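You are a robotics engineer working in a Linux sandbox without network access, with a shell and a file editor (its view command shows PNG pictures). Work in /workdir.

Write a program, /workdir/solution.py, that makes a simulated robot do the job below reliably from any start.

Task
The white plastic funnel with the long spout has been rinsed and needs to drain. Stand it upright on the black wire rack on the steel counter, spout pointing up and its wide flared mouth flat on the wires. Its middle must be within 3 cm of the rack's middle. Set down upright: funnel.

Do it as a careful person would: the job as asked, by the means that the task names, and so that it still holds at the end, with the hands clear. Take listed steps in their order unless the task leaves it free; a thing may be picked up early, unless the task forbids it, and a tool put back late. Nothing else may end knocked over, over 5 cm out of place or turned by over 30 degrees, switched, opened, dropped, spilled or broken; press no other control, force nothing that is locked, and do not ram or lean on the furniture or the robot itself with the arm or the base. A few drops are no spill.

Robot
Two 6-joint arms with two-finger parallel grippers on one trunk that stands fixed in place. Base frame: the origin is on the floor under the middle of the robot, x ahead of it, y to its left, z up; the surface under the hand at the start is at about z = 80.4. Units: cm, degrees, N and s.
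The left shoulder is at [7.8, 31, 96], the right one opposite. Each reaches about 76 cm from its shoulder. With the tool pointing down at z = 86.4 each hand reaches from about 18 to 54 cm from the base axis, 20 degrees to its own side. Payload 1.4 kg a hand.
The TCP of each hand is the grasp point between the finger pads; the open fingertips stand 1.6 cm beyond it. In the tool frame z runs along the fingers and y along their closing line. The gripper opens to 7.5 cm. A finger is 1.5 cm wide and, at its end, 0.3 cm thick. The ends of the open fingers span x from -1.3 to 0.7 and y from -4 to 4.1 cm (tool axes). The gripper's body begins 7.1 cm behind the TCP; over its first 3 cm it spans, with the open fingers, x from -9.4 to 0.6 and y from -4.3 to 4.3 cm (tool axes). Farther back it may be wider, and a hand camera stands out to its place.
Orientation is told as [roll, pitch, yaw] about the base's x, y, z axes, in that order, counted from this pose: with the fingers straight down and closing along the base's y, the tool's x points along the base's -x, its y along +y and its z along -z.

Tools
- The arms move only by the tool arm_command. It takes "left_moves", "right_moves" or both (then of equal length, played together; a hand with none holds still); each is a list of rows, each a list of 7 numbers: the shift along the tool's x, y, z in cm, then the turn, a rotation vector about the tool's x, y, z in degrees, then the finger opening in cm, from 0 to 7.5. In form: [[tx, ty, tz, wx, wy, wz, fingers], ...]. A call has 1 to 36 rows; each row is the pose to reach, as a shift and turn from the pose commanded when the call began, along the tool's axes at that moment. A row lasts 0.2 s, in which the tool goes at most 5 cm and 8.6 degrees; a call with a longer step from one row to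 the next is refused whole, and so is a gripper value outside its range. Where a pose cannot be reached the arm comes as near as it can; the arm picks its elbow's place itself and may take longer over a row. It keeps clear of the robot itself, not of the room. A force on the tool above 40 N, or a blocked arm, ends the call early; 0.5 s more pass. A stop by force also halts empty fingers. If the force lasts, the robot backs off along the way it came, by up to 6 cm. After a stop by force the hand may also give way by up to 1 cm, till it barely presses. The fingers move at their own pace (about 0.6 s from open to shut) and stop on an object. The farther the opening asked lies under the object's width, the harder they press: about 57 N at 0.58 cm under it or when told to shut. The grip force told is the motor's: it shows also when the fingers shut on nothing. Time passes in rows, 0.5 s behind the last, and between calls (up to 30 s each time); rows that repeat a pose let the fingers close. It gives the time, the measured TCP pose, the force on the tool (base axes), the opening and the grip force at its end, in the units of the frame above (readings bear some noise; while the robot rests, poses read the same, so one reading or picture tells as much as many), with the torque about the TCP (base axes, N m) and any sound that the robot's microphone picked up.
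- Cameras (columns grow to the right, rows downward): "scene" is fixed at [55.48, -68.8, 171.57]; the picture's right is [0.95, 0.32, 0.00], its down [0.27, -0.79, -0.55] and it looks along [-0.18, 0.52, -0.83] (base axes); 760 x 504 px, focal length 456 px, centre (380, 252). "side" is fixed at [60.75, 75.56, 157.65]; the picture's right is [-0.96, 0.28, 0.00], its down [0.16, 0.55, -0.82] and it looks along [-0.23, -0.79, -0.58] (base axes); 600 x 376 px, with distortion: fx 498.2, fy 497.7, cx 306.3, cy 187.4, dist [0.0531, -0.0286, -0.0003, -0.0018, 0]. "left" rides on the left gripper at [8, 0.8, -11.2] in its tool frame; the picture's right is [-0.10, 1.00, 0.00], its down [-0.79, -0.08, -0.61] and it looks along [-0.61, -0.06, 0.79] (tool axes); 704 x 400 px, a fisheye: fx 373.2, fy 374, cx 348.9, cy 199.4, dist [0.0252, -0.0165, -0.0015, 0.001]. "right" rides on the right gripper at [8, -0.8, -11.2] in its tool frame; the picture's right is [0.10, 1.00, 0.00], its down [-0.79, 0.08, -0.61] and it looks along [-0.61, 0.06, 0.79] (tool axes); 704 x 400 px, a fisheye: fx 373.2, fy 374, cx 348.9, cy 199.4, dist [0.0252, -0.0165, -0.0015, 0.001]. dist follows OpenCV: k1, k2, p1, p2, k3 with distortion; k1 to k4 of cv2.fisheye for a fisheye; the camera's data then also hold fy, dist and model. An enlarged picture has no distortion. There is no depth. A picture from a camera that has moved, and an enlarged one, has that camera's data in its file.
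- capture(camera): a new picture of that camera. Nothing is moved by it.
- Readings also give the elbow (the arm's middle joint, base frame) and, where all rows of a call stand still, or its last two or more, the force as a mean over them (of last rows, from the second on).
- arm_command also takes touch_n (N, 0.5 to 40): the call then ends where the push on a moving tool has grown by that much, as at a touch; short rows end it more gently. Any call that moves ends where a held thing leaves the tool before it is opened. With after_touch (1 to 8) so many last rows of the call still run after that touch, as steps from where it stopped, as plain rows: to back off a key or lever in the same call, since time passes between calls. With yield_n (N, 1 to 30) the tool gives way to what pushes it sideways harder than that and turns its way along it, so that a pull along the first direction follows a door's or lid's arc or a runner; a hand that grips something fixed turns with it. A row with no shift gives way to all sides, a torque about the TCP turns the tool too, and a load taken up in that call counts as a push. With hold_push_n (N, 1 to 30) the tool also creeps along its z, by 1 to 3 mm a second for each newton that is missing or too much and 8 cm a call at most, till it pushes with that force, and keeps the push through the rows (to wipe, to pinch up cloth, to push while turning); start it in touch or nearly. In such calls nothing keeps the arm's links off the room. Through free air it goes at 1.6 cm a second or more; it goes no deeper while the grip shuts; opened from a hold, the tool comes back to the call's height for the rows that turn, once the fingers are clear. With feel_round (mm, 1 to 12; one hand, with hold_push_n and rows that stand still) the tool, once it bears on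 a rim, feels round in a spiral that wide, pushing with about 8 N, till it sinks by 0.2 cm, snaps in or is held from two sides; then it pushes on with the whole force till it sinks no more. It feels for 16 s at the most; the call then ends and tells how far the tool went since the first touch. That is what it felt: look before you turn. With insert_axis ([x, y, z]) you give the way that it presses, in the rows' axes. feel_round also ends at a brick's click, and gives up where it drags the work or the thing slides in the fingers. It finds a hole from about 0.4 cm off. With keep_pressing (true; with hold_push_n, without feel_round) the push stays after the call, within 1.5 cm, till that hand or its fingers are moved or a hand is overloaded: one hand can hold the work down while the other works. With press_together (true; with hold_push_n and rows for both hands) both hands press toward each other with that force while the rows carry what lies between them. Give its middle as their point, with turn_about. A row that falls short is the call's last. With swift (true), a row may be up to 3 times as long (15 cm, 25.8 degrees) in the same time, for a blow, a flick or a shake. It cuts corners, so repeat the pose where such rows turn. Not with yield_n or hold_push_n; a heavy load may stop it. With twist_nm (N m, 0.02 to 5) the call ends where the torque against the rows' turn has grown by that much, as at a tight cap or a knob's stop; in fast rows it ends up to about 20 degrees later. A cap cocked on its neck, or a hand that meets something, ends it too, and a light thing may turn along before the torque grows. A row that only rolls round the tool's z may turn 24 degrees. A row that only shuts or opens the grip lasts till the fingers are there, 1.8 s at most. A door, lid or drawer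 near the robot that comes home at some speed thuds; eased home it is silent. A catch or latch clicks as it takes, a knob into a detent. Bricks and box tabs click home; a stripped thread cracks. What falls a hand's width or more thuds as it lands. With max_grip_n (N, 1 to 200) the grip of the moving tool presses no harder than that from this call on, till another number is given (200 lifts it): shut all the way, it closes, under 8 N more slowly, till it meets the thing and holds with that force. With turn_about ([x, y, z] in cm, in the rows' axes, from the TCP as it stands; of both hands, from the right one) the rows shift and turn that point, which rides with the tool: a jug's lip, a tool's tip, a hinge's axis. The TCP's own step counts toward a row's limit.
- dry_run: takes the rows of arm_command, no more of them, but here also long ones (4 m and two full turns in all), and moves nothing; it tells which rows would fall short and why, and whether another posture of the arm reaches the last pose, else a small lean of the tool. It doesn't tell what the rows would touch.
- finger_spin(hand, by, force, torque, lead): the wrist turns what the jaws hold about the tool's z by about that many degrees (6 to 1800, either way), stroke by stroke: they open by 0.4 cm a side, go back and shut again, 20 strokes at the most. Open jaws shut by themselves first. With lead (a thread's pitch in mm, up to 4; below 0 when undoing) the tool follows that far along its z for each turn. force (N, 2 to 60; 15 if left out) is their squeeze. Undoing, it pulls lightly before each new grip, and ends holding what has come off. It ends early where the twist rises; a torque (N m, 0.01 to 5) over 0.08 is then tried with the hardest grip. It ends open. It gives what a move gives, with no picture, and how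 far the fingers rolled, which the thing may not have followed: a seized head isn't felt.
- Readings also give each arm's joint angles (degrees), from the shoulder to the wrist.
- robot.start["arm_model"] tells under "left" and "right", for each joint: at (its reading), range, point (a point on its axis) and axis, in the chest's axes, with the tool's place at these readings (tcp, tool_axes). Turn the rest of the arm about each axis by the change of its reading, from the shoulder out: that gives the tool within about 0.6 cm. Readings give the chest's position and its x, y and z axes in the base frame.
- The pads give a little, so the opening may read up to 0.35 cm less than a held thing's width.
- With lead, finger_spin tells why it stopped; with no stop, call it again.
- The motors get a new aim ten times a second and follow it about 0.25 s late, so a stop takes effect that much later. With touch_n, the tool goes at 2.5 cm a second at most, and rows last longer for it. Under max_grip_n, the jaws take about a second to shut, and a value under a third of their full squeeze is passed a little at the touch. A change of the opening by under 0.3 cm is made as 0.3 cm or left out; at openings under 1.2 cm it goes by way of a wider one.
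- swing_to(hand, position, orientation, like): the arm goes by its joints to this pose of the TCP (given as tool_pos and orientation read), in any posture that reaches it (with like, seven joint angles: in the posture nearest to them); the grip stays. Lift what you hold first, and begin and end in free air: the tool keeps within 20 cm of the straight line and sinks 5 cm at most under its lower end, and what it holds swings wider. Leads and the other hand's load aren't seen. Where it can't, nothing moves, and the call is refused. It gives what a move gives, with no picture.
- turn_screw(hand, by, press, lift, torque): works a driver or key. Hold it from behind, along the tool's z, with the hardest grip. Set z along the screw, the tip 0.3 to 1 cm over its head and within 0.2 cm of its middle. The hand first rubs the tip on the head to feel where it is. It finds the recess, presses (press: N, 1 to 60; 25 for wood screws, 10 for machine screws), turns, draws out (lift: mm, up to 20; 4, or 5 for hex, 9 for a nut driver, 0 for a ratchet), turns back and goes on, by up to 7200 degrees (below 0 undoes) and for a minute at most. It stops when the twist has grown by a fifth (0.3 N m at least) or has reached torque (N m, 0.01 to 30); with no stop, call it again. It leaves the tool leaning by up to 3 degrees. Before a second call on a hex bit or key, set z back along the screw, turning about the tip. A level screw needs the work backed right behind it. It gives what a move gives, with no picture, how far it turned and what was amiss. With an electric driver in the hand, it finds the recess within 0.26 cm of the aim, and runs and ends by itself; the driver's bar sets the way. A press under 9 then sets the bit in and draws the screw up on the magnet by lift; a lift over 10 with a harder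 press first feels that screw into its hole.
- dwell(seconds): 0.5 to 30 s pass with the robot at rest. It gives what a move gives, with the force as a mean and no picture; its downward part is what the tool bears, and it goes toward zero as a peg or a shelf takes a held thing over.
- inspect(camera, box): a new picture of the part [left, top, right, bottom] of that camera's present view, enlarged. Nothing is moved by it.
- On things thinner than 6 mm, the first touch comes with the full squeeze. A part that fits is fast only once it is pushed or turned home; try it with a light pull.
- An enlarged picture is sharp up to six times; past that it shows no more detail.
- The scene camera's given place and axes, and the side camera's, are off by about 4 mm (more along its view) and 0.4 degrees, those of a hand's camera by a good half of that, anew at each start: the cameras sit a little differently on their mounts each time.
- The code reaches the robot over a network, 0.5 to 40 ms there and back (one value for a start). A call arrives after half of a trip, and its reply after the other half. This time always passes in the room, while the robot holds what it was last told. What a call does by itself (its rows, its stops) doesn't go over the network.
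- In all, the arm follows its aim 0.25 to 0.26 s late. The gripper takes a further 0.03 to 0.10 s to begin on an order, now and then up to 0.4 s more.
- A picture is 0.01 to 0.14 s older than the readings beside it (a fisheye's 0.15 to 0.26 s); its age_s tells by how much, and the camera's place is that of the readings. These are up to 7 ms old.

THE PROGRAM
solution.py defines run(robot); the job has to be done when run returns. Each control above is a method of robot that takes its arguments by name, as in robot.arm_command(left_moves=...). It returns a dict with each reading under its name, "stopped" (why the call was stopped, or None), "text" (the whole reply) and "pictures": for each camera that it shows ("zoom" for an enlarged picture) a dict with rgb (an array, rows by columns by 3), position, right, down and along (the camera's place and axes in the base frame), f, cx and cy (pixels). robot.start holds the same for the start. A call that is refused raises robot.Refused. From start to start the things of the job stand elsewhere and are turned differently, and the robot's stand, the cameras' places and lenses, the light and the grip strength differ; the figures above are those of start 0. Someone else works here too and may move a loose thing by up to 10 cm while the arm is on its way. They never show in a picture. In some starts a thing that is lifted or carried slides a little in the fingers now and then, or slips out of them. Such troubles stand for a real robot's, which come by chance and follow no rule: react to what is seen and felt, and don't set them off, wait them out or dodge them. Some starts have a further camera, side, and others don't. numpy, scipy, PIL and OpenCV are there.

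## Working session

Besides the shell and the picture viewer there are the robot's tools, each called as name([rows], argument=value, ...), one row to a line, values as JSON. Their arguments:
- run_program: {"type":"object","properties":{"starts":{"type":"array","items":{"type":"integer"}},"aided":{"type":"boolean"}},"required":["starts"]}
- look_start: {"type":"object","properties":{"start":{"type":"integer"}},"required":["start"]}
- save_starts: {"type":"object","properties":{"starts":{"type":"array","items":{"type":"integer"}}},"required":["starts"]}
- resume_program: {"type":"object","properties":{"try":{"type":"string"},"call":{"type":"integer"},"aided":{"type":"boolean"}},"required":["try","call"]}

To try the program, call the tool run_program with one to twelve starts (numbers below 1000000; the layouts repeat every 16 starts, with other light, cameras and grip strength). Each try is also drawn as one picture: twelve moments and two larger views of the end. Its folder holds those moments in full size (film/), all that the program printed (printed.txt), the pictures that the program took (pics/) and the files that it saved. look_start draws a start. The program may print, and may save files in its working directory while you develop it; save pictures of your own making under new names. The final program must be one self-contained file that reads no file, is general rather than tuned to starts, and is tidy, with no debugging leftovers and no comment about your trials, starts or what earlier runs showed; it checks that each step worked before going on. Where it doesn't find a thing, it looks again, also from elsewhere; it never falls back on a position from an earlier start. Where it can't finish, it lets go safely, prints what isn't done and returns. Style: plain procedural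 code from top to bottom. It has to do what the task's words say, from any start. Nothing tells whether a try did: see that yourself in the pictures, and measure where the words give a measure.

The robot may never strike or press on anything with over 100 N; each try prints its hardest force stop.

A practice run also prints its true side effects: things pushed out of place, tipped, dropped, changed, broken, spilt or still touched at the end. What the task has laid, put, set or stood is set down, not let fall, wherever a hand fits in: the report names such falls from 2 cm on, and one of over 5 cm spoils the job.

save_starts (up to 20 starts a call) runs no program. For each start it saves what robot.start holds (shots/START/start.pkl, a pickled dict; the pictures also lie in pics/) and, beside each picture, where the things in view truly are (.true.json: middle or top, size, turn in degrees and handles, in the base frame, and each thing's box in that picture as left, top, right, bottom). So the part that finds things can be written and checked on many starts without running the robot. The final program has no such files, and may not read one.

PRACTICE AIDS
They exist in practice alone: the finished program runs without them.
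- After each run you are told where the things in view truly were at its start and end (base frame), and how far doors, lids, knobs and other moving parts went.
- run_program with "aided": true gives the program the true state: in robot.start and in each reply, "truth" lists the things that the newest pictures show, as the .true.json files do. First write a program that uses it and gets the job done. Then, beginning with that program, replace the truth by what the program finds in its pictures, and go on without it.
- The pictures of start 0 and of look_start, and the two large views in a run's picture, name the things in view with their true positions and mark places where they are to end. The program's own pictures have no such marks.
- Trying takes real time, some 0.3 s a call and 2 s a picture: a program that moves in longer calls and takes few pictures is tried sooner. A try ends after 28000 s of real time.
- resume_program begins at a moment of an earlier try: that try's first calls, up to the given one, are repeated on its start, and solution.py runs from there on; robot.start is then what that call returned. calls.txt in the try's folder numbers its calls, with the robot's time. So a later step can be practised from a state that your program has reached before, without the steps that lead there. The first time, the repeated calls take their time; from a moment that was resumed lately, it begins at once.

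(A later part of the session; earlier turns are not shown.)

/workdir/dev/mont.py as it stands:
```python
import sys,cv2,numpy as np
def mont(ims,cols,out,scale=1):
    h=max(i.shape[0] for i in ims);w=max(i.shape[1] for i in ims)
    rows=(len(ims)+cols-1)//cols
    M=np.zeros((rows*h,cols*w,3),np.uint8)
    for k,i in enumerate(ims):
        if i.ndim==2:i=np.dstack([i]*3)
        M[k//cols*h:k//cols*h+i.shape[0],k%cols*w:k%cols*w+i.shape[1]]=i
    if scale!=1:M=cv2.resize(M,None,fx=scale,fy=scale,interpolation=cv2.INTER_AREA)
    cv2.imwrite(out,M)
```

View /workdir/dev/m0.png

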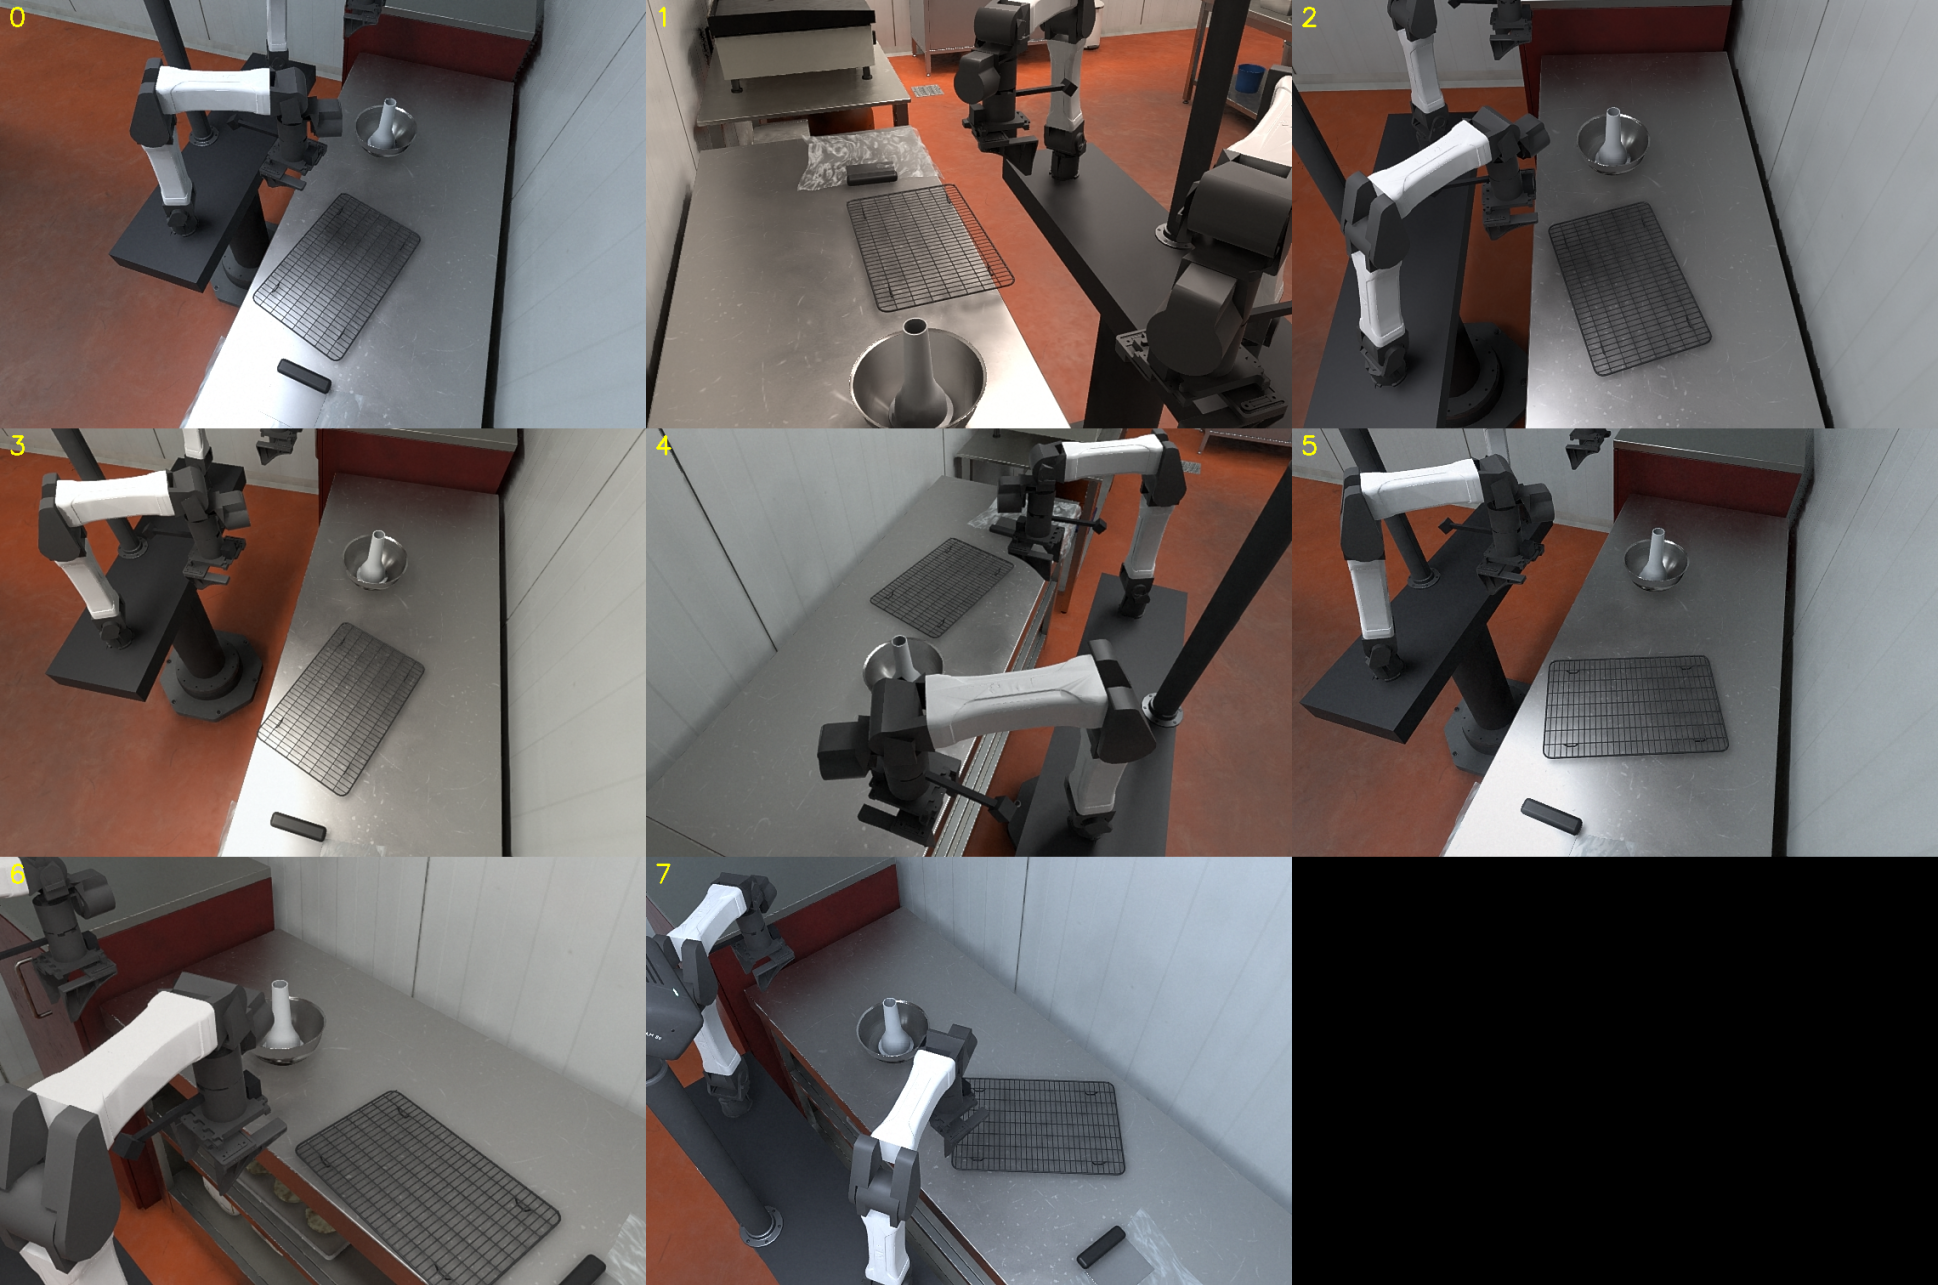

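View /workdir/dev/m8.png

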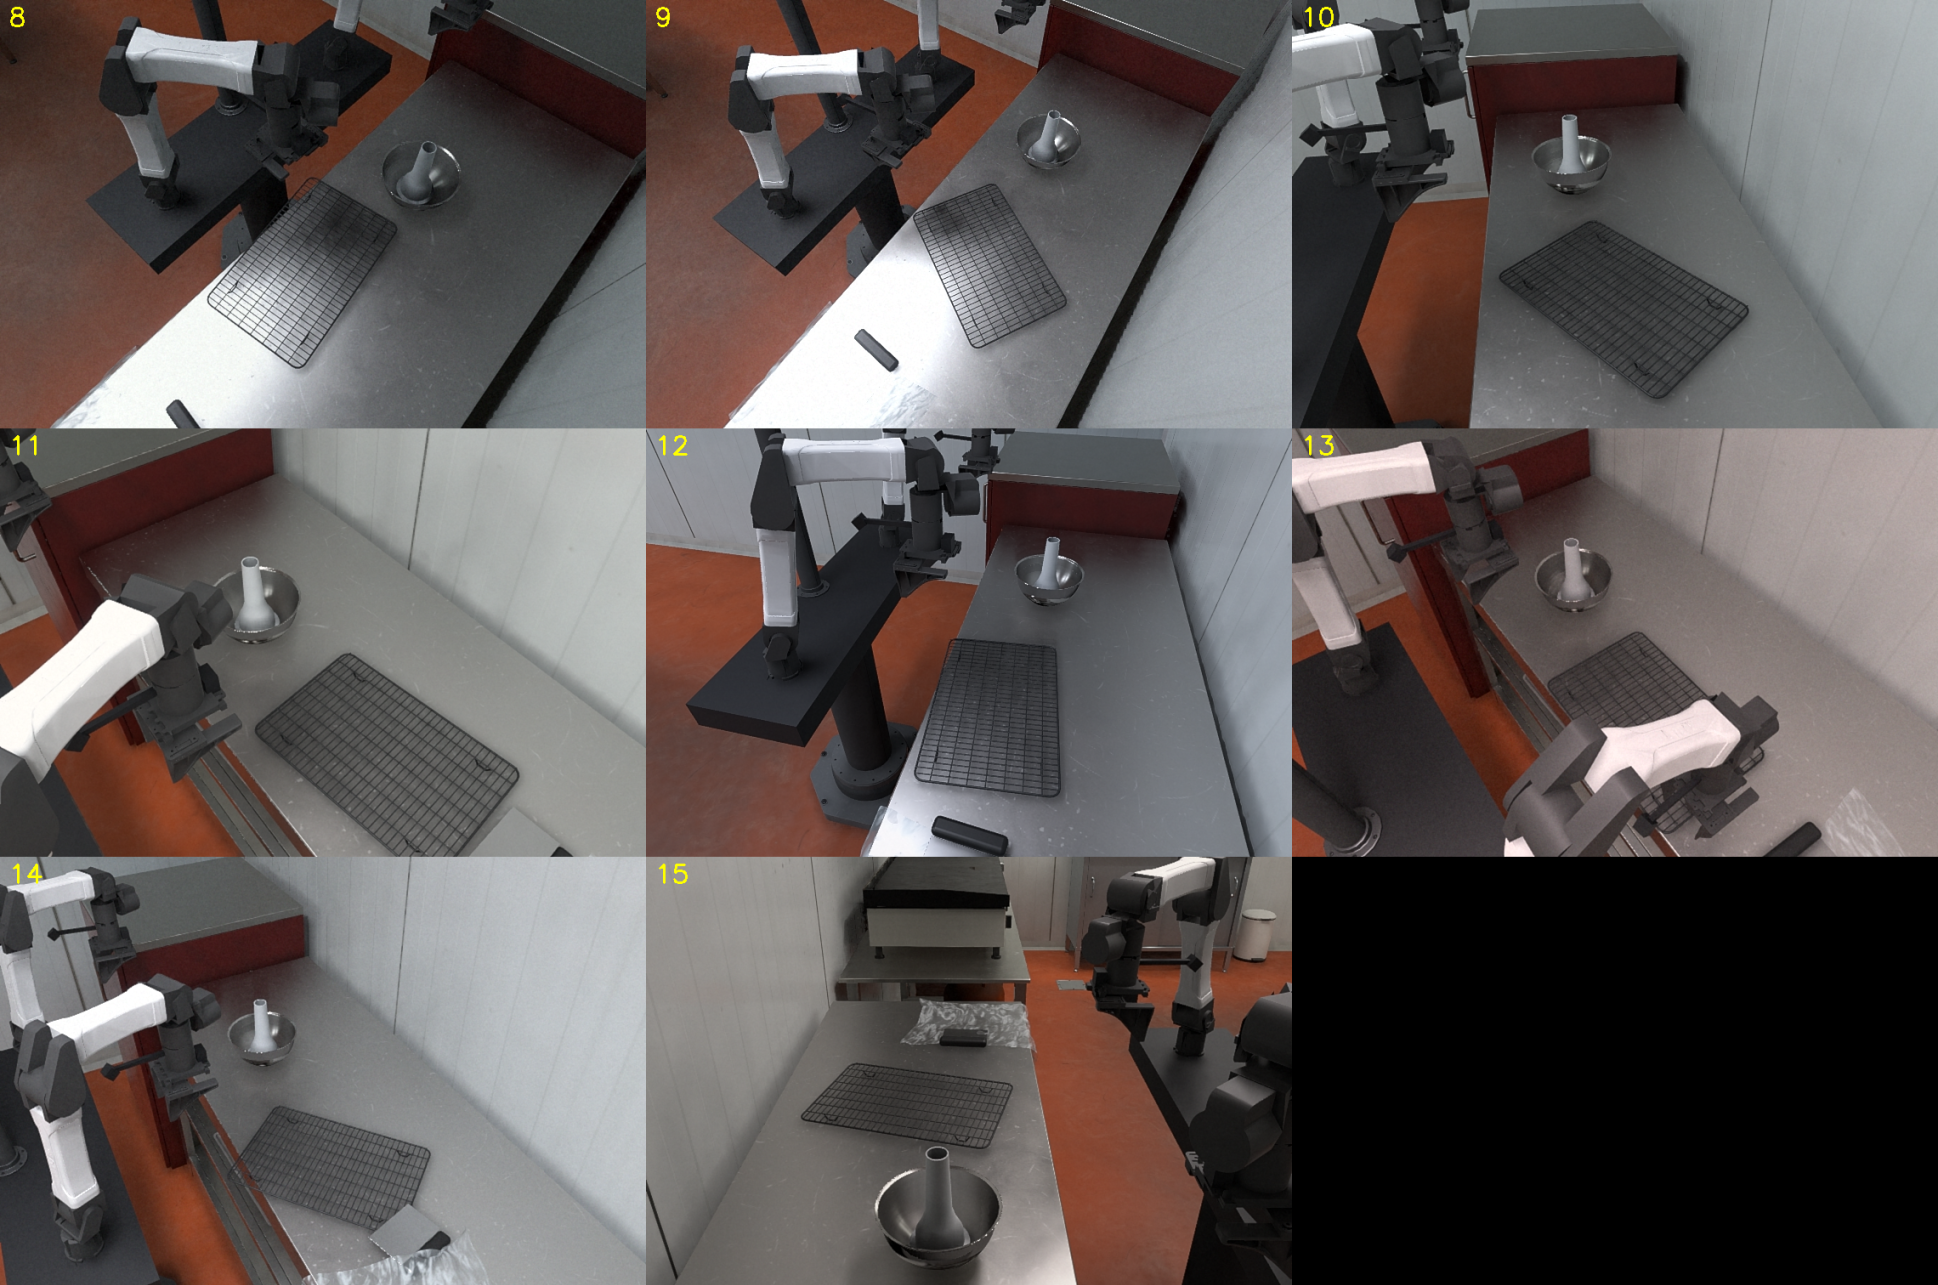

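```bash
cd /workdir; python3 -c "
import sys;sys.path.insert(0,'dev')
from mont import *
ims=[]
for i in range(16):
    im=cv2.imread(f'shots/{i}/pics/000_side.png');cv2.putText(im,str(i),(10,30),0,1,(0,255,255),2);ims.append(im)
mont(ims,4,f'dev/ms.png',0.8)
im=cv2.imread('shots/15/pics/000_scene.png')[320:504,250:450]
im2=cv2.imread('shots/1/pics/000_scene.png')[320:504,220:420]
mont([cv2.resize(i,None,fx=4,fy=4,interpolation=cv2.INTER_CUBIC) for i in (im,im2)],2,'dev/z.png')
"
python3 -c "
import pickle,json
for i in range(16):
    s=pickle.load(open(f'shots/{i}/start.pkl','rb'))
    print(i,[(c,p['position'].tolist(),p['f'],p['rgb'].shape[:2],p.get('model')) for c,p in s['pictures'].items() if c in('scene','side')], s['left_orientation'],s['right_orientation'])
"
```

```text
0 [('scene', [55.48, -68.8, 171.57], 455.5, (504, 760), None), ('side', [60.75, 75.56, 157.65], 498.2, (376, 600), 'radial')] [0.6, 0.0, 0.1] [0.1, -0.2, 0.1]
1 [('scene', [61.6, 79.72, 150.86], 692.4, (504, 760), None), ('side', [14.63, -64.62, 161.51], 430.3, (376, 600), 'radial')] [0.7, 0.1, 0.2] [-0.1, -0.2, 0.2]
2 [('scene', [45.66, -77.58, 195.69], 692.4, (504, 760), None), ('side', [-13.16, 71.34, 195.69], 498.2, (376, 600), 'radial')] [0.6, 0.2, 0.1] [0.4, 0.0, 0.1]
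3 [('scene', [69.18, -72.72, 177.42], 478.2, (504, 760), None), ('side', [73.56, 70.95, 148.9], 498.2, (376, 600), 'radial')] [0.5, -0.2, -0.4] [0.4, 0.2, 0.2]
4 [('scene', [15.64, 63.12, 165.1], 495.7, (504, 760), None), ('side', [27.42, -89.69, 198.8], 498.2, (376, 600), 'radial')] [0.5, 0.1, 0.1] [0.5, -0.1, 0.1]
5 [('scene', [72.62, -69.05, 164.15], 484.5, (504, 760), None), ('side', [67.54, 78.65, 164.16], 498.2, (376, 600), 'radial')] [0.3, 0.1, 0.3] [1.2, -1.9, 0.0]
6 [('scene', [4.6, -64.87, 161.76], 688.7, (504, 760), None), ('side', [77.55, -63.3, 173.59], 329.8, (376, 600), 'radial')] [0.4, 0.1, -0.3] [0.4, 0.0, -0.1]
7 [('scene', [-3.72, -62.67, 204.14], 692.4, (504, 760), None), ('side', [57.23, -60.58, 177.04], 361.4, (376, 600), 'radial')] [0.7, 0.1, 0.2] [-0.1, -0.4, 0.2]
8 [('scene', [69.07, -45.65, 173.41], 514.9, (504, 760), None), ('side', [58.79, -99.88, 232.58], 498.2, (376, 600), 'radial')] [0.7, 0.1, 0.0] [0.1, -0.5, 0.1]
9 [('scene', [76.13, -46.53, 174.49], 459.3, (504, 760), None), ('side', [79.22, 80.68, 158.66], 498.2, (376, 600), 'radial')] [0.6, 0.1, 0.2] [0.0, -0.3, 0.1]
10 [('scene', [51.39, -80.56, 147.12], 608.3, (504, 760), None), ('side', [56.79, 89.05, 154.82], 498.2, (376, 600), 'radial')] [0.7, 0.3, 0.2] [0.9, -0.4, 0.0]
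11 [('scene', [19.83, -62.69, 170.56], 692.4, (504, 760), None), ('side', [77.51, -84.04, 149.41], 360.6, (376, 600), 'radial')] [0.8, 0.0, 0.3] [0.5, 0.0, 0.2]
12 [('scene', [59.11, -84.03, 147.94], 496.8, (504, 760), None), ('side', [72.08, 110.67, 163.94], 498.2, (376, 600), 'radial')] [0.5, 0.0, 0.0] [-0.2, -0.5, 0.1]
13 [('scene', [15.11, -45.02, 164.1], 547.8, (504, 760), None), ('side', [75.71, -43.02, 164.09], 361.9, (376, 600), 'radial')] [-0.4, 0.0, 0.1] [-0.4, 0.1, 0.5]
14 [('scene', [14.05, -108.31, 181.83], 692.4, (504, 760), None), ('side', [22.18, 69.04, 160.73], 371.2, (376, 600), 'radial')] [0.6, 0.1, 0.1] [0.3, 0.1, 0.2]
15 [('scene', [56.91, 95.37, 147.68], 692.4, (504, 760), None), ('side', [27.88, -69.42, 153.49], 495.3, (376, 600), 'radial')] [0.7, -0.1, 0.2] [0.4, 0.1, 0.1]
```

View /workdir/dev/ms.png

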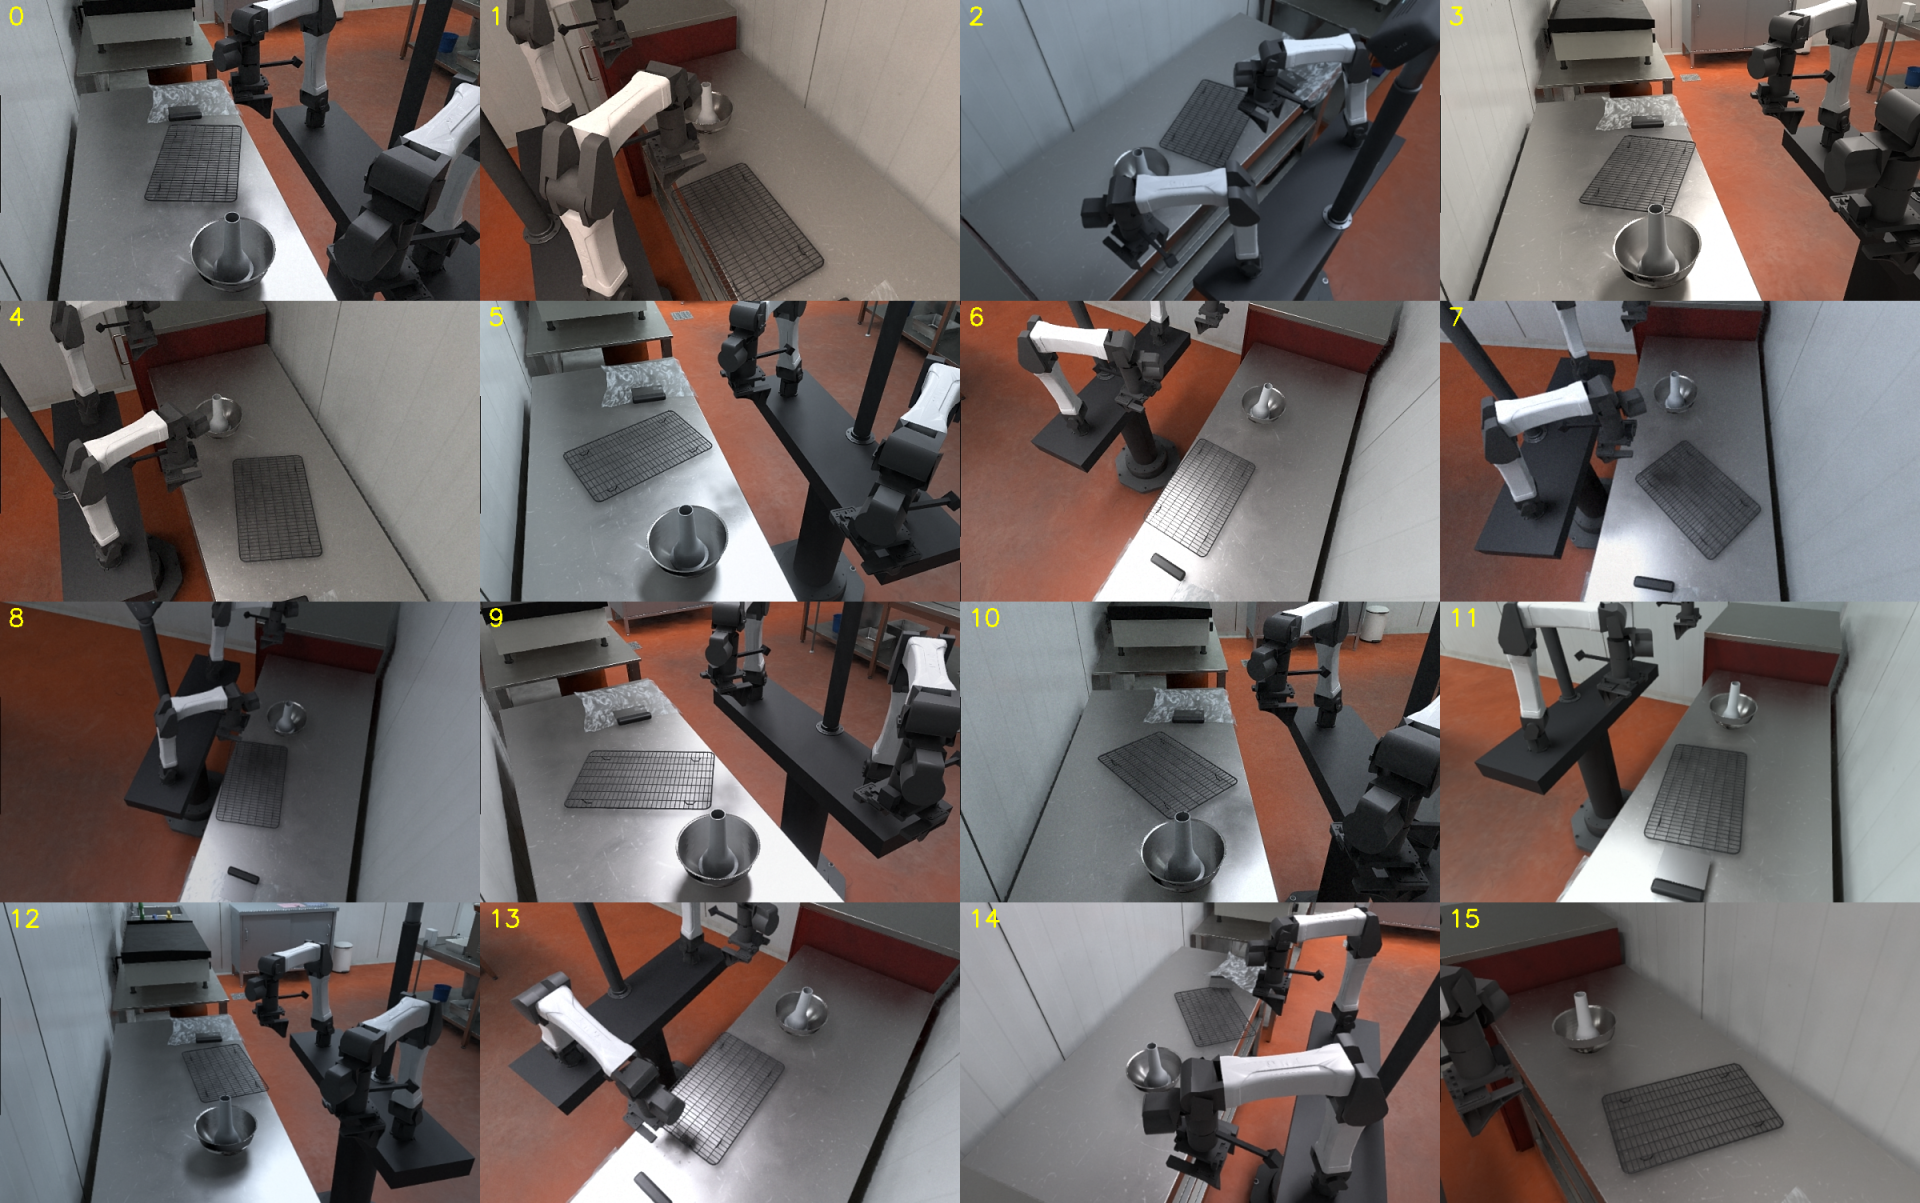

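View /workdir/dev/z.png

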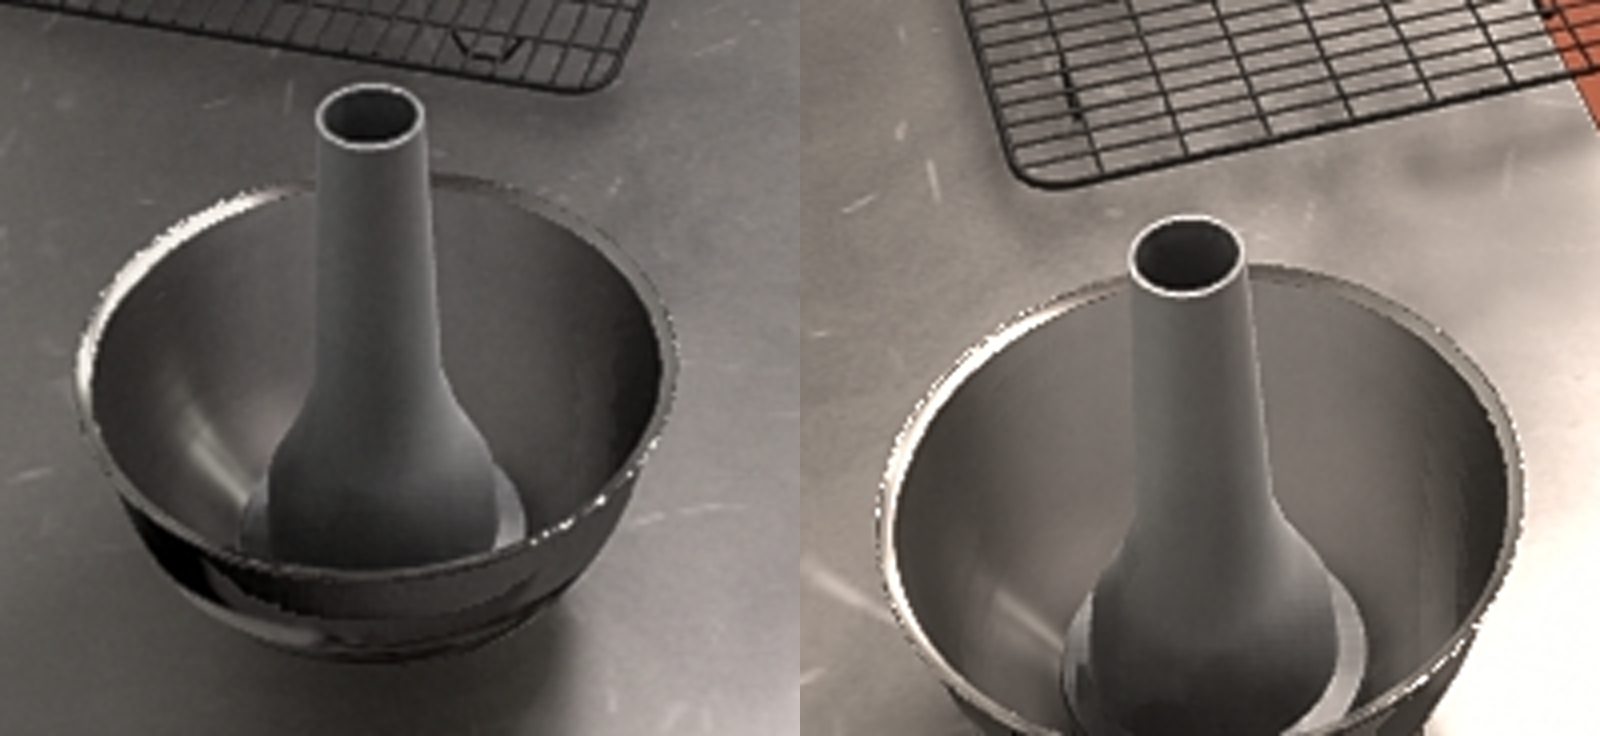

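```bash
cd /workdir; cat > solution.py <<'E'
import pickle
import numpy as np
from scipy.spatial.transform import Rotation as Rot

DOWN = np.diag([-1.0, 1.0, -1.0])
BASE = {'left': np.array([6.0, 30.0]), 'right': np.array([6.0, -30.0])}

def read_pose(r, hand):
    return np.array(r[hand + '_tool_pos'], float), Rot.from_euler('xyz', r[hand + '_orientation'], degrees=True).as_matrix() @ DOWN

def pose_of(hand, c):
    rad, az, z, dip = c
    p = np.array([*(BASE[hand] + rad * np.array([np.cos(np.radians(az)), np.sin(np.radians(az))])), z])
    return p, Rot.from_euler('xyz', [0, dip - 90, az], degrees=True).as_matrix() @ DOWN

def polar(hand, xy):
    d = np.array(xy[:2]) - BASE[hand]
    return np.hypot(*d), np.degrees(np.arctan2(d[1], d[0]))

def show(tag, r, hand, c=None):
    print(tag, 't', r['clock'], 'stopped', r['stopped'], 'pos', r[hand + '_tool_pos'], 'ori', r[hand + '_orientation'], 'F', r[hand + '_wrist_force'], 'w', r[hand + '_grip_width'], r[hand + '_gripper_force'], 'q', r[hand + '_joint angles'], 'pics', list(r.get('pictures', {})))
    if c is not None:
        print('    aim', pose_of(hand, c)[0].round(2), round(c[3] - 90, 1), round(c[1], 1))

def run(robot):
    cur = {}
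    log = []
    def snap(tag, cams):
        for c in cams:
            r = robot.capture(camera=c)
            log.append((tag, c, r))
    def move(hand, c, grip, speed=3.0, **kw):
        c = np.array(c, float); c0 = cur[hand]
        p0, R0 = pose_of(hand, c0); p1, R1 = pose_of(hand, c)
        L = np.sqrt((c[0]-c0[0])**2 + (np.radians(c[1]-c0[1])*max(c[0],c0[0]))**2 + (c[2]-c0[2])**2)
        A = np.degrees(Rot.from_matrix(R0.T @ R1).magnitude())
        n = int(min(36, max(2, np.ceil(1.5 * max(L / speed, A / 7)))))
        rows = []
        for k in range(1, n + 1):
            s = k / n; s = s * s * (3 - 2 * s)
            p, R = pose_of(hand, c0 + s * (c - c0))
            rows.append([*(R0.T @ (p - p0)), *Rot.from_matrix(R0.T @ R).as_rotvec(degrees=True), grip])
        r = robot.arm_command(**{hand + '_moves': [[float(v) for v in row] for row in rows]}, **kw)
        cur[hand] = c
        show('move', r, hand, c)
        return r
    def box(cam, p, half):
        pic = robot.start['pictures'][cam]
        d = np.array(p) - pic['position']
        z = d @ pic['along']; u = pic['cx'] + pic['f'] * (d @ pic['right']) / z; v = pic['cy'] + pic['f'] * (d @ pic['down']) / z
        h = half * pic['f'] / z
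        H, W = pic['rgb'].shape[:2]
        return [int(max(0,u - h)), int(max(0,v - h)), int(min(W,u + h)), int(min(H,v + h))]
    T = {t['name']: t for t in robot.start['truth']} if isinstance(robot.start['truth'], list) else {t['name']: t for t in robot.start['truth']['things']}
    print(robot.start['truth'])
    F = np.array(T['stuffing funnel']['centre']); K = np.array(T['cooling rack']['centre'])
    for hand, s in (('left', 1), ('right', -1)):
        c = np.array([26, 30 * s, 108, 70.0])
        p, R = pose_of(hand, c)
        r = robot.swing_to(hand=hand, position=p.tolist(), orientation=[0, c[3] - 90, c[1]])
        cur[hand] = c
        show('swing', r, hand, c)
    print(r['text'])
    snap('park', ['scene', 'side', 'left', 'right'])
    for cam in ('scene', 'side'):
        log.append(('zoomF', cam, robot.inspect(camera=cam, box=box(cam, F, 12))))
        log.append(('zoomK', cam, robot.inspect(camera=cam, box=box(cam, K, 25))))
    print(log[-1][2]['text'], {k: v for k, v in log[-1][2]['pictures']['zoom'].items() if k != 'rgb'}, log[-1][2]['pictures']['zoom']['rgb'].shape)
    hand = 'left' if polar('left', K)[0] < polar('right', F)[0] else 'right'
    rf, af = polar(hand, F); rk, ak = polar(hand, K)
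    dip = 22
    move(hand, [max(rf - 12, 36), af, 108, dip], 7.5)
    snap('high', [hand])
    r = move(hand, [rf - 8, af, 94.5, dip], 7.5)
    print(r['text'])
    snap('pre', [hand, 'scene', 'side'])
    move(hand, [rf + 0.5, af, 94.5, dip], 7.5, speed=1.5)
    snap('at', [hand, 'scene', 'side'])
    r = robot.arm_command(**{hand + '_moves': [[0, 0, 0, 0, 0, 0, 0]] * 2}, max_grip_n=20); show('shut', r, hand); print(r['text'])
    snap('shut', [hand])
    move(hand, [rf + 0.5, af, 106, dip], 0, speed=2)
    snap('lift', [hand, 'scene', 'side'])
    move(hand, [rk + 0.5, ak, 106, dip], 0)
    move(hand, [rk + 0.5, ak, 98.5, dip], 0)
    snap('over', [hand, 'scene', 'side'])
    for cam in ('scene', 'side'):
        log.append(('zoomH', cam, robot.inspect(camera=cam, box=box(cam, K + [0, 0, 12], 12))))
    print(log[-1][2]['truth'])
    for z in np.arange(97.5, 94, -0.5):
        r = move(hand, [rk + 0.5, ak, z, dip], 0)
        print([ (t['centre'], t.get('tilt'), t['foot_top_z']) for t in r.get('truth', []) if 'funnel' in t['name']])
    snap('down', [hand])
    r = robot.arm_command(**{hand + '_moves': [[0, 0, 0, 0, 0, 0, 7.5]] * 2}); show('open', r, hand)
    move(hand, [rk - 10, ak, 97, dip], 7.5)
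    snap('back', [hand, 'scene', 'side'])
    for cam in ('scene', 'side'):
        log.append(('zoomE', cam, robot.inspect(camera=cam, box=box(cam, K + [0, 0, 9], 12))))
    pickle.dump(log, open('log.pkl', 'wb'))
E
```

```text
(no output)
```

run_program(starts=[1], aided=true)

```text
start 1: the program ran to its end; ended at 32 s after 48 calls; force stops 0; side effects: stuffing funnel was let fall 3 cm into its place; picture: runs/002_start1/film.png
truly, at the start (base frame, cm): stuffing funnel middle [52.0, 23.0, 90.0], turned -90.0 degrees; cooling rack middle [42.0, -19.7, 81.3], turned -88.0 degrees; steel mixing bowl middle [52.0, 23.0, 84.9], turned -90.0 degrees
truly, at the end (base frame, cm): stuffing funnel middle [51.4, 23.3, 89.9], turned -83.0 degrees; cooling rack middle [42.0, -19.7, 81.3], turned -88.0 degrees; bench scraper middle [47.7, -52.8, 81.6], turned 176.0 degrees; plastic sheet middle [43.5, -62.5, 79.4], its own corners [[30.2, -46.0, 74.5], [32.9, -76.0, 71.5], [63.1, -78.3, 82.0], [65.9, -48.4, 81.1]], 64% lying open; steel mixing bowl middle [52.0, 23.0, 84.9], turned -90.0 degrees
_z': [80.4, 82.2]}, {'name': 'bench scraper', 'centre': [47.7, -52.8, 81.6], 'size': [12.4, 11.5, 2.2], 'yaw': 176.0, 'tilt': 0, 'foot_top_z': [80.4, 82.7]}, {'name': 'plastic sheet', 'centre': [43.5, -62.5, 79.4], 'corners': [[65.9, -48.4, 81.1], [30.2, -46.0, 77.6], [30.0, -76.7, 77.1], [63.1, -78.3, 82.0]], 'top_z': 82.2, 'own_corners': [[30.2, -46.0, 74.5], [32.9, -76.0, 71.5], [63.1, -78.3, 82.0], [65.9, -48.4, 81.1]], 'lies_open': 0.64}]
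move t 23.4 stopped None pos [42.35, -20.01, 95.63] ori [-1.6, -68.0, -52.4] F [0.1, -0.8, 1.8] w 0.0 8.5 q [53.9, 35.9, 0.0, 87.9, -11.9, 89.8, 0.6] pics []
    aim [ 42.29 -20.1   97.5 ] -68.0 -54.1
[([51.4, 23.3, 89.9], 10, [80.4, 99.4])]
move t 24.3 stopped None pos [42.29, -19.95, 95.23] ori [-1.6, -68.0, -52.4] F [0.4, -0.5, 1.7] w 0.0 8.6 q [53.9, 36.0, 0.0, 88.7, -12.8, 89.8, 0.6] pics []
    aim [ 42.29 -20.1   97.  ] -68.0 -54.1
[([51.4, 23.3, 89.9], 10, [80.4, 99.4])]
move t 25.2 stopped None pos [42.29, -19.98, 94.71] ori [-1.6, -68.1, -52.4] F [-0.1, -0.6, 2.0] w 0.0 8.6 q [53.9, 36.5, 0.0, 89.2, -13.8, 89.8, 0.6] pics []
    aim [ 42.29 -20.1   96.5 ] -68.0 -54.1
[([51.4, 23.3, 89.9], 10, [80.4, 99.4])]
move t 26.1 stopped None pos [42.27, -20.02, 94.17] ori [-1.6, -67.9, -52.5] F [-0.1, 2.7, 1.5] w 0.0 9.4 q [54.0, 37.1, 0.0, 89.5, -14.5, 89.8, 0.6] pics []
    aim [ 42.29 -20.1   96.  ] -68.0 -54.1
[([51.4, 23.3, 89.9], 10, [80.4, 99.4])]
move t 27.1 stopped None pos [42.33, -20.0, 93.68] ori [-1.6, -67.9, -52.4] F [0.1, -0.3, 0.7] w 0.0 8.8 q [53.9, 37.6, 0.0, 89.9, -15.4, 89.8, 0.6] pics []
    aim [ 42.29 -20.1   95.5 ] -68.0 -54.1
[([51.4, 23.3, 89.9], 10, [80.4, 99.4])]
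move t 28.0 stopped None pos [42.36, -20.07, 93.2] ori [-1.6, -68.0, -52.4] F [-0.3, 0.1, 2.7] w 0.0 8.8 q [53.9, 38.1, 0.0, 90.1, -16.3, 89.8, 0.6] pics []
    aim [ 42.29 -20.1   95.  ] -68.0 -54.1
[([51.4, 23.3, 89.9], 10, [80.4, 99.4])]
move t 28.9 stopped None pos [42.37, -20.04, 92.65] ori [-1.6, -68.0, -52.4] F [0.3, -0.6, 2.0] w 0.0 8.7 q [53.9, 38.6, 0.0, 90.8, -17.4, 89.8, 0.6] pics []
    aim [ 42.29 -20.1   94.5 ] -68.0 -54.1
[([51.4, 23.3, 89.9], 10, [80.4, 99.4])]
open t 30.2 stopped None pos [42.35, -20.04, 92.57] ori [-1.6, -68.0, -52.4] F [0.0, 1.6, 0.8] w 7.47 0.1 q [53.9, 38.7, 0.0, 90.9, -17.6, 89.8, 0.6] pics []
move t 31.9 stopped None pos [36.3, -11.5, 93.8] ori [-1.6, -66.7, -52.4] F [3.1, -3.9, -0.3] w 7.47 0.0 q [53.7, 17.6, 0.0, 119.4, -23.6, 89.6, 0.5] pics []
    aim [ 36.13 -11.6   97.  ] -68.0 -54.1
```

```bash
cd /workdir; ls -R runs | head -80; cut -c1-330 runs/002_start1/printed.txt | grep -v "^left_\|^right_\|^chest" | head -60; cat runs/002_start1/calls.txt | cut -c1-150 | head -50
```

```text
runs:
002_start1

runs/002_start1:
calls.txt
film
film.png
log.pkl
pics
printed.txt
solution.py

runs/002_start1/film:
00_0s.png
01_2s.png
02_8s.png
03_8s.png
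04_10s.png
05_15s.png
06_15s.png
07_21s.png
08_22s.png
09_28s.png
10_32s.png
11_32s.png

runs/002_start1/pics:
000_left.json
000_left.png
000_right.json
000_right.png
000_scene.json
000_scene.png
000_side.json
000_side.png
003_scene.json
003_scene.png
004_side.json
004_side.png
005_left.json
005_left.png
006_right.json
006_right.png
007_zoom.json
007_zoom.png
008_zoom.json
008_zoom.png
009_zoom.json
009_zoom.png
010_zoom.json
010_zoom.png
012_left.json
012_left.png
015_left.json
015_left.png
016_scene.json
016_scene.png
017_side.json
017_side.png
019_left.json
019_left.png
020_scene.json
020_scene.png
021_side.json
021_side.png
023_left.json
023_left.png
026_left.json
026_left.png
027_scene.json
027_scene.png
028_side.json
028_side.png
032_left.json
032_left.png
033_scene.json
033_scene.png
034_side.json
034_side.png
035_zoom.json
[{'name': 'stuffing funnel', 'centre': [52.0, 23.0, 90.0], 'size': [9.4, 9.4, 17.0], 'yaw': -90.0, 'tilt': 0, 'foot_top_z': [81.5, 98.5]}, {'name': 'cooling rack', 'centre': [42.0, -19.7, 81.3], 'size': [40.0, 26.0, 1.8], 'yaw': -88.0, 'tilt': 0, 'foot_top_z': [80.4, 82.2]}, {'name': 'steel mixing bowl', 'centre': [52.0, 23.0, 8
swing t 1.0 stopped None pos [28.32, 43.12, 107.75] ori [0.4, -19.3, 30.2] F [-0.5, -0.6, -3.6] w 7.51 0.1 q [-30.2, -6.9, 0.0, 88.1, 79.5, 90.4, 0.0] pics []
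    aim [ 28.52  43.   108.  ] -20.0 30.0
swing t 2.5 stopped None pos [28.67, -43.07, 107.93] ori [0.0, -20.0, -30.0] F [-2.2, 0.5, -2.2] w 7.51 0.0 q [-29.9, -6.8, 0.0, 87.7, 79.2, 90.1, 0.1] pics []
    aim [ 28.52 -43.   108.  ] -20.0 -30.0
clock: 2.5
1.81 times; it has an f, cx and cy of its own {'position': array([ 14.63, -64.62, 161.51]), 'right': array([ 0.8901, -0.4557,  0.    ]), 'down': array([-0.3187, -0.6225, -0.7148]), 'along': array([ 0.3257,  0.6362, -0.6994]), 'f': 780.3, 'cx': 267.9, 'cy': 37.0, 'age_s': 0.023} (377, 600, 3)
move t 5.9 stopped None pos [41.57, 24.71, 107.92] ori [-0.1, -67.4, -8.4] F [2.9, 0.3, 2.6] w 7.51 0.1 q [8.4, -26.3, 0.0, 126.5, 12.4, 90.0, 0.0] pics []
    aim [ 41.59  24.58 108.  ] -68.0 -8.7
move t 7.8 stopped None pos [44.16, 24.25, 94.87] ori [-0.1, -68.1, -8.5] F [0.9, 0.7, 2.3] w 7.51 0.0 q [8.6, -11.0, 0.0, 148.4, -25.5, 90.0, 0.0] pics []
    aim [44.09 24.2  94.5 ] -68.0 -8.7
clock: 7.8
left joints allow a turn about the tool's z of: [120.0, -120.0]
move t 10.2 stopped None pos [52.32, 23.05, 94.58] ori [-0.1, -67.9, -8.4] F [-4.1, 0.3, 0.4] w 7.51 0.0 q [8.5, 7.7, 0.0, 131.1, -26.7, 90.1, 0.1] pics []
    aim [52.49 22.92 94.5 ] -68.0 -8.7
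shut t 13.1 stopped None pos [52.33, 23.06, 94.56] ori [-0.2, -67.9, -8.3] F [-2.9, 0.5, 0.9] w 3.46 16.4 q [8.5, 7.8, 0.0, 131.0, -26.7, 89.9, 0.0] pics []
clock: 13.1
left joints allow a turn about the tool's z of: [120.0, -120.0]
move t 15.4 stopped stopped in row 7 (left hand): the held thing left the tool; the commanded pose is now the measured one pos [52.49, 22.98, 103.17] ori [-0.1, -67.1, -8.4] F [-2.3, 1.7, -0.4] w 1.51 0.0 q [8.6, 0.1, 0.0, 117.0, -4.3, 90.0, 0.1] pics []
    aim [ 52.49  22.92 106.  ] -68.0 -8.7
move t 21.1 stopped None pos [42.4, -19.81, 103.69] ori [-1.5, -67.9, -52.4] F [-3.5, 4.9, -1.2] w 0.0 8.6 q [53.7, 31.8, 0.0, 75.7, 4.6, 89.7, 0.5] pics []
    aim [ 42.29 -20.1  106.  ] -68.0 -54.1
move t 22.4 stopped None pos [42.3, -19.95, 96.75] ori [-1.6, -68.1, -52.4] F [-2.3, 2.0, 1.8] w 0.0 8.0 q [53.9, 35.0, 0.0, 86.9, -9.9, 89.8, 0.5] pics []
    aim [ 42.29 -20.1   98.5 ] -68.0 -54.1
[{'name': 'stuffing funnel', 'centre': [51.4, 23.3, 89.9], 'size': [9.4, 9.4, 17.0], 'yaw': -83.0, 'tilt': 10, 'foot_top_z': [80.4, 99.4]}, {'name': 'cooling rack', 'centre': [42.0, -19.7, 81.3], 'size': [40.0, 26.0, 1.8], 'yaw': -88.0, 'tilt': 0, 'foot_top_z': [80.4, 82.2]}, {'name': 'bench scraper', 'centre': [47.7, -52.8, 81.
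move t 23.4 stopped None pos [42.35, -20.01, 95.63] ori [-1.6, -68.0, -52.4] F [0.1, -0.8, 1.8] w 0.0 8.5 q [53.9, 35.9, 0.0, 87.9, -11.9, 89.8, 0.6] pics []
    aim [ 42.29 -20.1   97.5 ] -68.0 -54.1
[([51.4, 23.3, 89.9], 10, [80.4, 99.4])]
move t 24.3 stopped None pos [42.29, -19.95, 95.23] ori [-1.6, -68.0, -52.4] F [0.4, -0.5, 1.7] w 0.0 8.6 q [53.9, 36.0, 0.0, 88.7, -12.8, 89.8, 0.6] pics []
    aim [ 42.29 -20.1   97.  ] -68.0 -54.1
[([51.4, 23.3, 89.9], 10, [80.4, 99.4])]
move t 25.2 stopped None pos [42.29, -19.98, 94.71] ori [-1.6, -68.1, -52.4] F [-0.1, -0.6, 2.0] w 0.0 8.6 q [53.9, 36.5, 0.0, 89.2, -13.8, 89.8, 0.6] pics []
    aim [ 42.29 -20.1   96.5 ] -68.0 -54.1
[([51.4, 23.3, 89.9], 10, [80.4, 99.4])]
move t 26.1 stopped None pos [42.27, -20.02, 94.17] ori [-1.6, -67.9, -52.5] F [-0.1, 2.7, 1.5] w 0.0 9.4 q [54.0, 37.1, 0.0, 89.5, -14.5, 89.8, 0.6] pics []
    aim [ 42.29 -20.1   96.  ] -68.0 -54.1
[([51.4, 23.3, 89.9], 10, [80.4, 99.4])]
move t 27.1 stopped None pos [42.33, -20.0, 93.68] ori [-1.6, -67.9, -52.4] F [0.1, -0.3, 0.7] w 0.0 8.8 q [53.9, 37.6, 0.0, 89.9, -15.4, 89.8, 0.6] pics []
    aim [ 42.29 -20.1   95.5 ] -68.0 -54.1
[([51.4, 23.3, 89.9], 10, [80.4, 99.4])]
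move t 28.0 stopped None pos [42.36, -20.07, 93.2] ori [-1.6, -68.0, -52.4] F [-0.3, 0.1, 2.7] w 0.0 8.8 q [53.9, 38.1, 0.0, 90.1, -16.3, 89.8, 0.6] pics []
    aim [ 42.29 -20.1   95.  ] -68.0 -54.1
[([51.4, 23.3, 89.9], 10, [80.4, 99.4])]
move t 28.9 stopped None pos [42.37, -20.04, 92.65] ori [-1.6, -68.0, -52.4] F [0.3, -0.6, 2.0] w 0.0 8.7 q [53.9, 38.6, 0.0, 90.8, -17.4, 89.8, 0.6] pics []
    aim [ 42.29 -20.1   94.5 ] -68.0 -54.1
[([51.4, 23.3, 89.9], 10, [80.4, 99.4])]
open t 30.2 stopped None pos [42.35, -20.04, 92.57] ori [-1.6, -68.0, -52.4] F [0.0, 1.6, 0.8] w 7.47 0.1 q [53.9, 38.7, 0.0, 90.9, -17.6, 89.8, 0.6] pics []
move t 31.9 stopped None pos [36.3, -11.5, 93.8] ori [-1.6, -66.7, -52.4] F [3.1, -3.9, -0.3] w 7.47 0.0 q [53.7, 17.6, 0.0, 119.4, -23.6, 89.6, 0.5] pics []
    aim [ 36.13 -11.6   97.  ] -68.0 -54.1
1 1.0 s swing_to
2 2.5 s swing_to
3 2.5 s capture
4 2.5 s capture
5 2.5 s capture
6 2.5 s capture
7 2.5 s inspect
8 2.5 s inspect
9 2.5 s inspect
10 2.5 s inspect
11 5.9 s arm_command
12 5.9 s capture
13 7.8 s arm_command
14 7.8 s capture
15 7.8 s capture
16 7.8 s capture
17 10.2 s arm_command
18 10.2 s capture
19 10.2 s capture
20 10.2 s capture
21 13.1 s arm_command
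22 13.1 s capture
23 15.4 s arm_command
24 15.4 s capture
25 15.4 s capture
26 15.4 s capture
27 21.1 s arm_command
28 22.4 s arm_command
29 22.4 s capture
30 22.4 s capture
31 22.5 s capture
32 22.5 s inspect
33 22.5 s inspect
34 23.4 s arm_command
35 24.3 s arm_command
36 25.2 s arm_command
37 26.1 s arm_command
38 27.1 s arm_command
39 28.0 s arm_command
40 28.9 s arm_command
41 28.9 s capture
42 30.2 s arm_command
43 31.9 s arm_command
44 31.9 s capture
45 31.9 s capture
46 32.0 s capture
47 32.0 s inspect
48 32.0 s inspect
```

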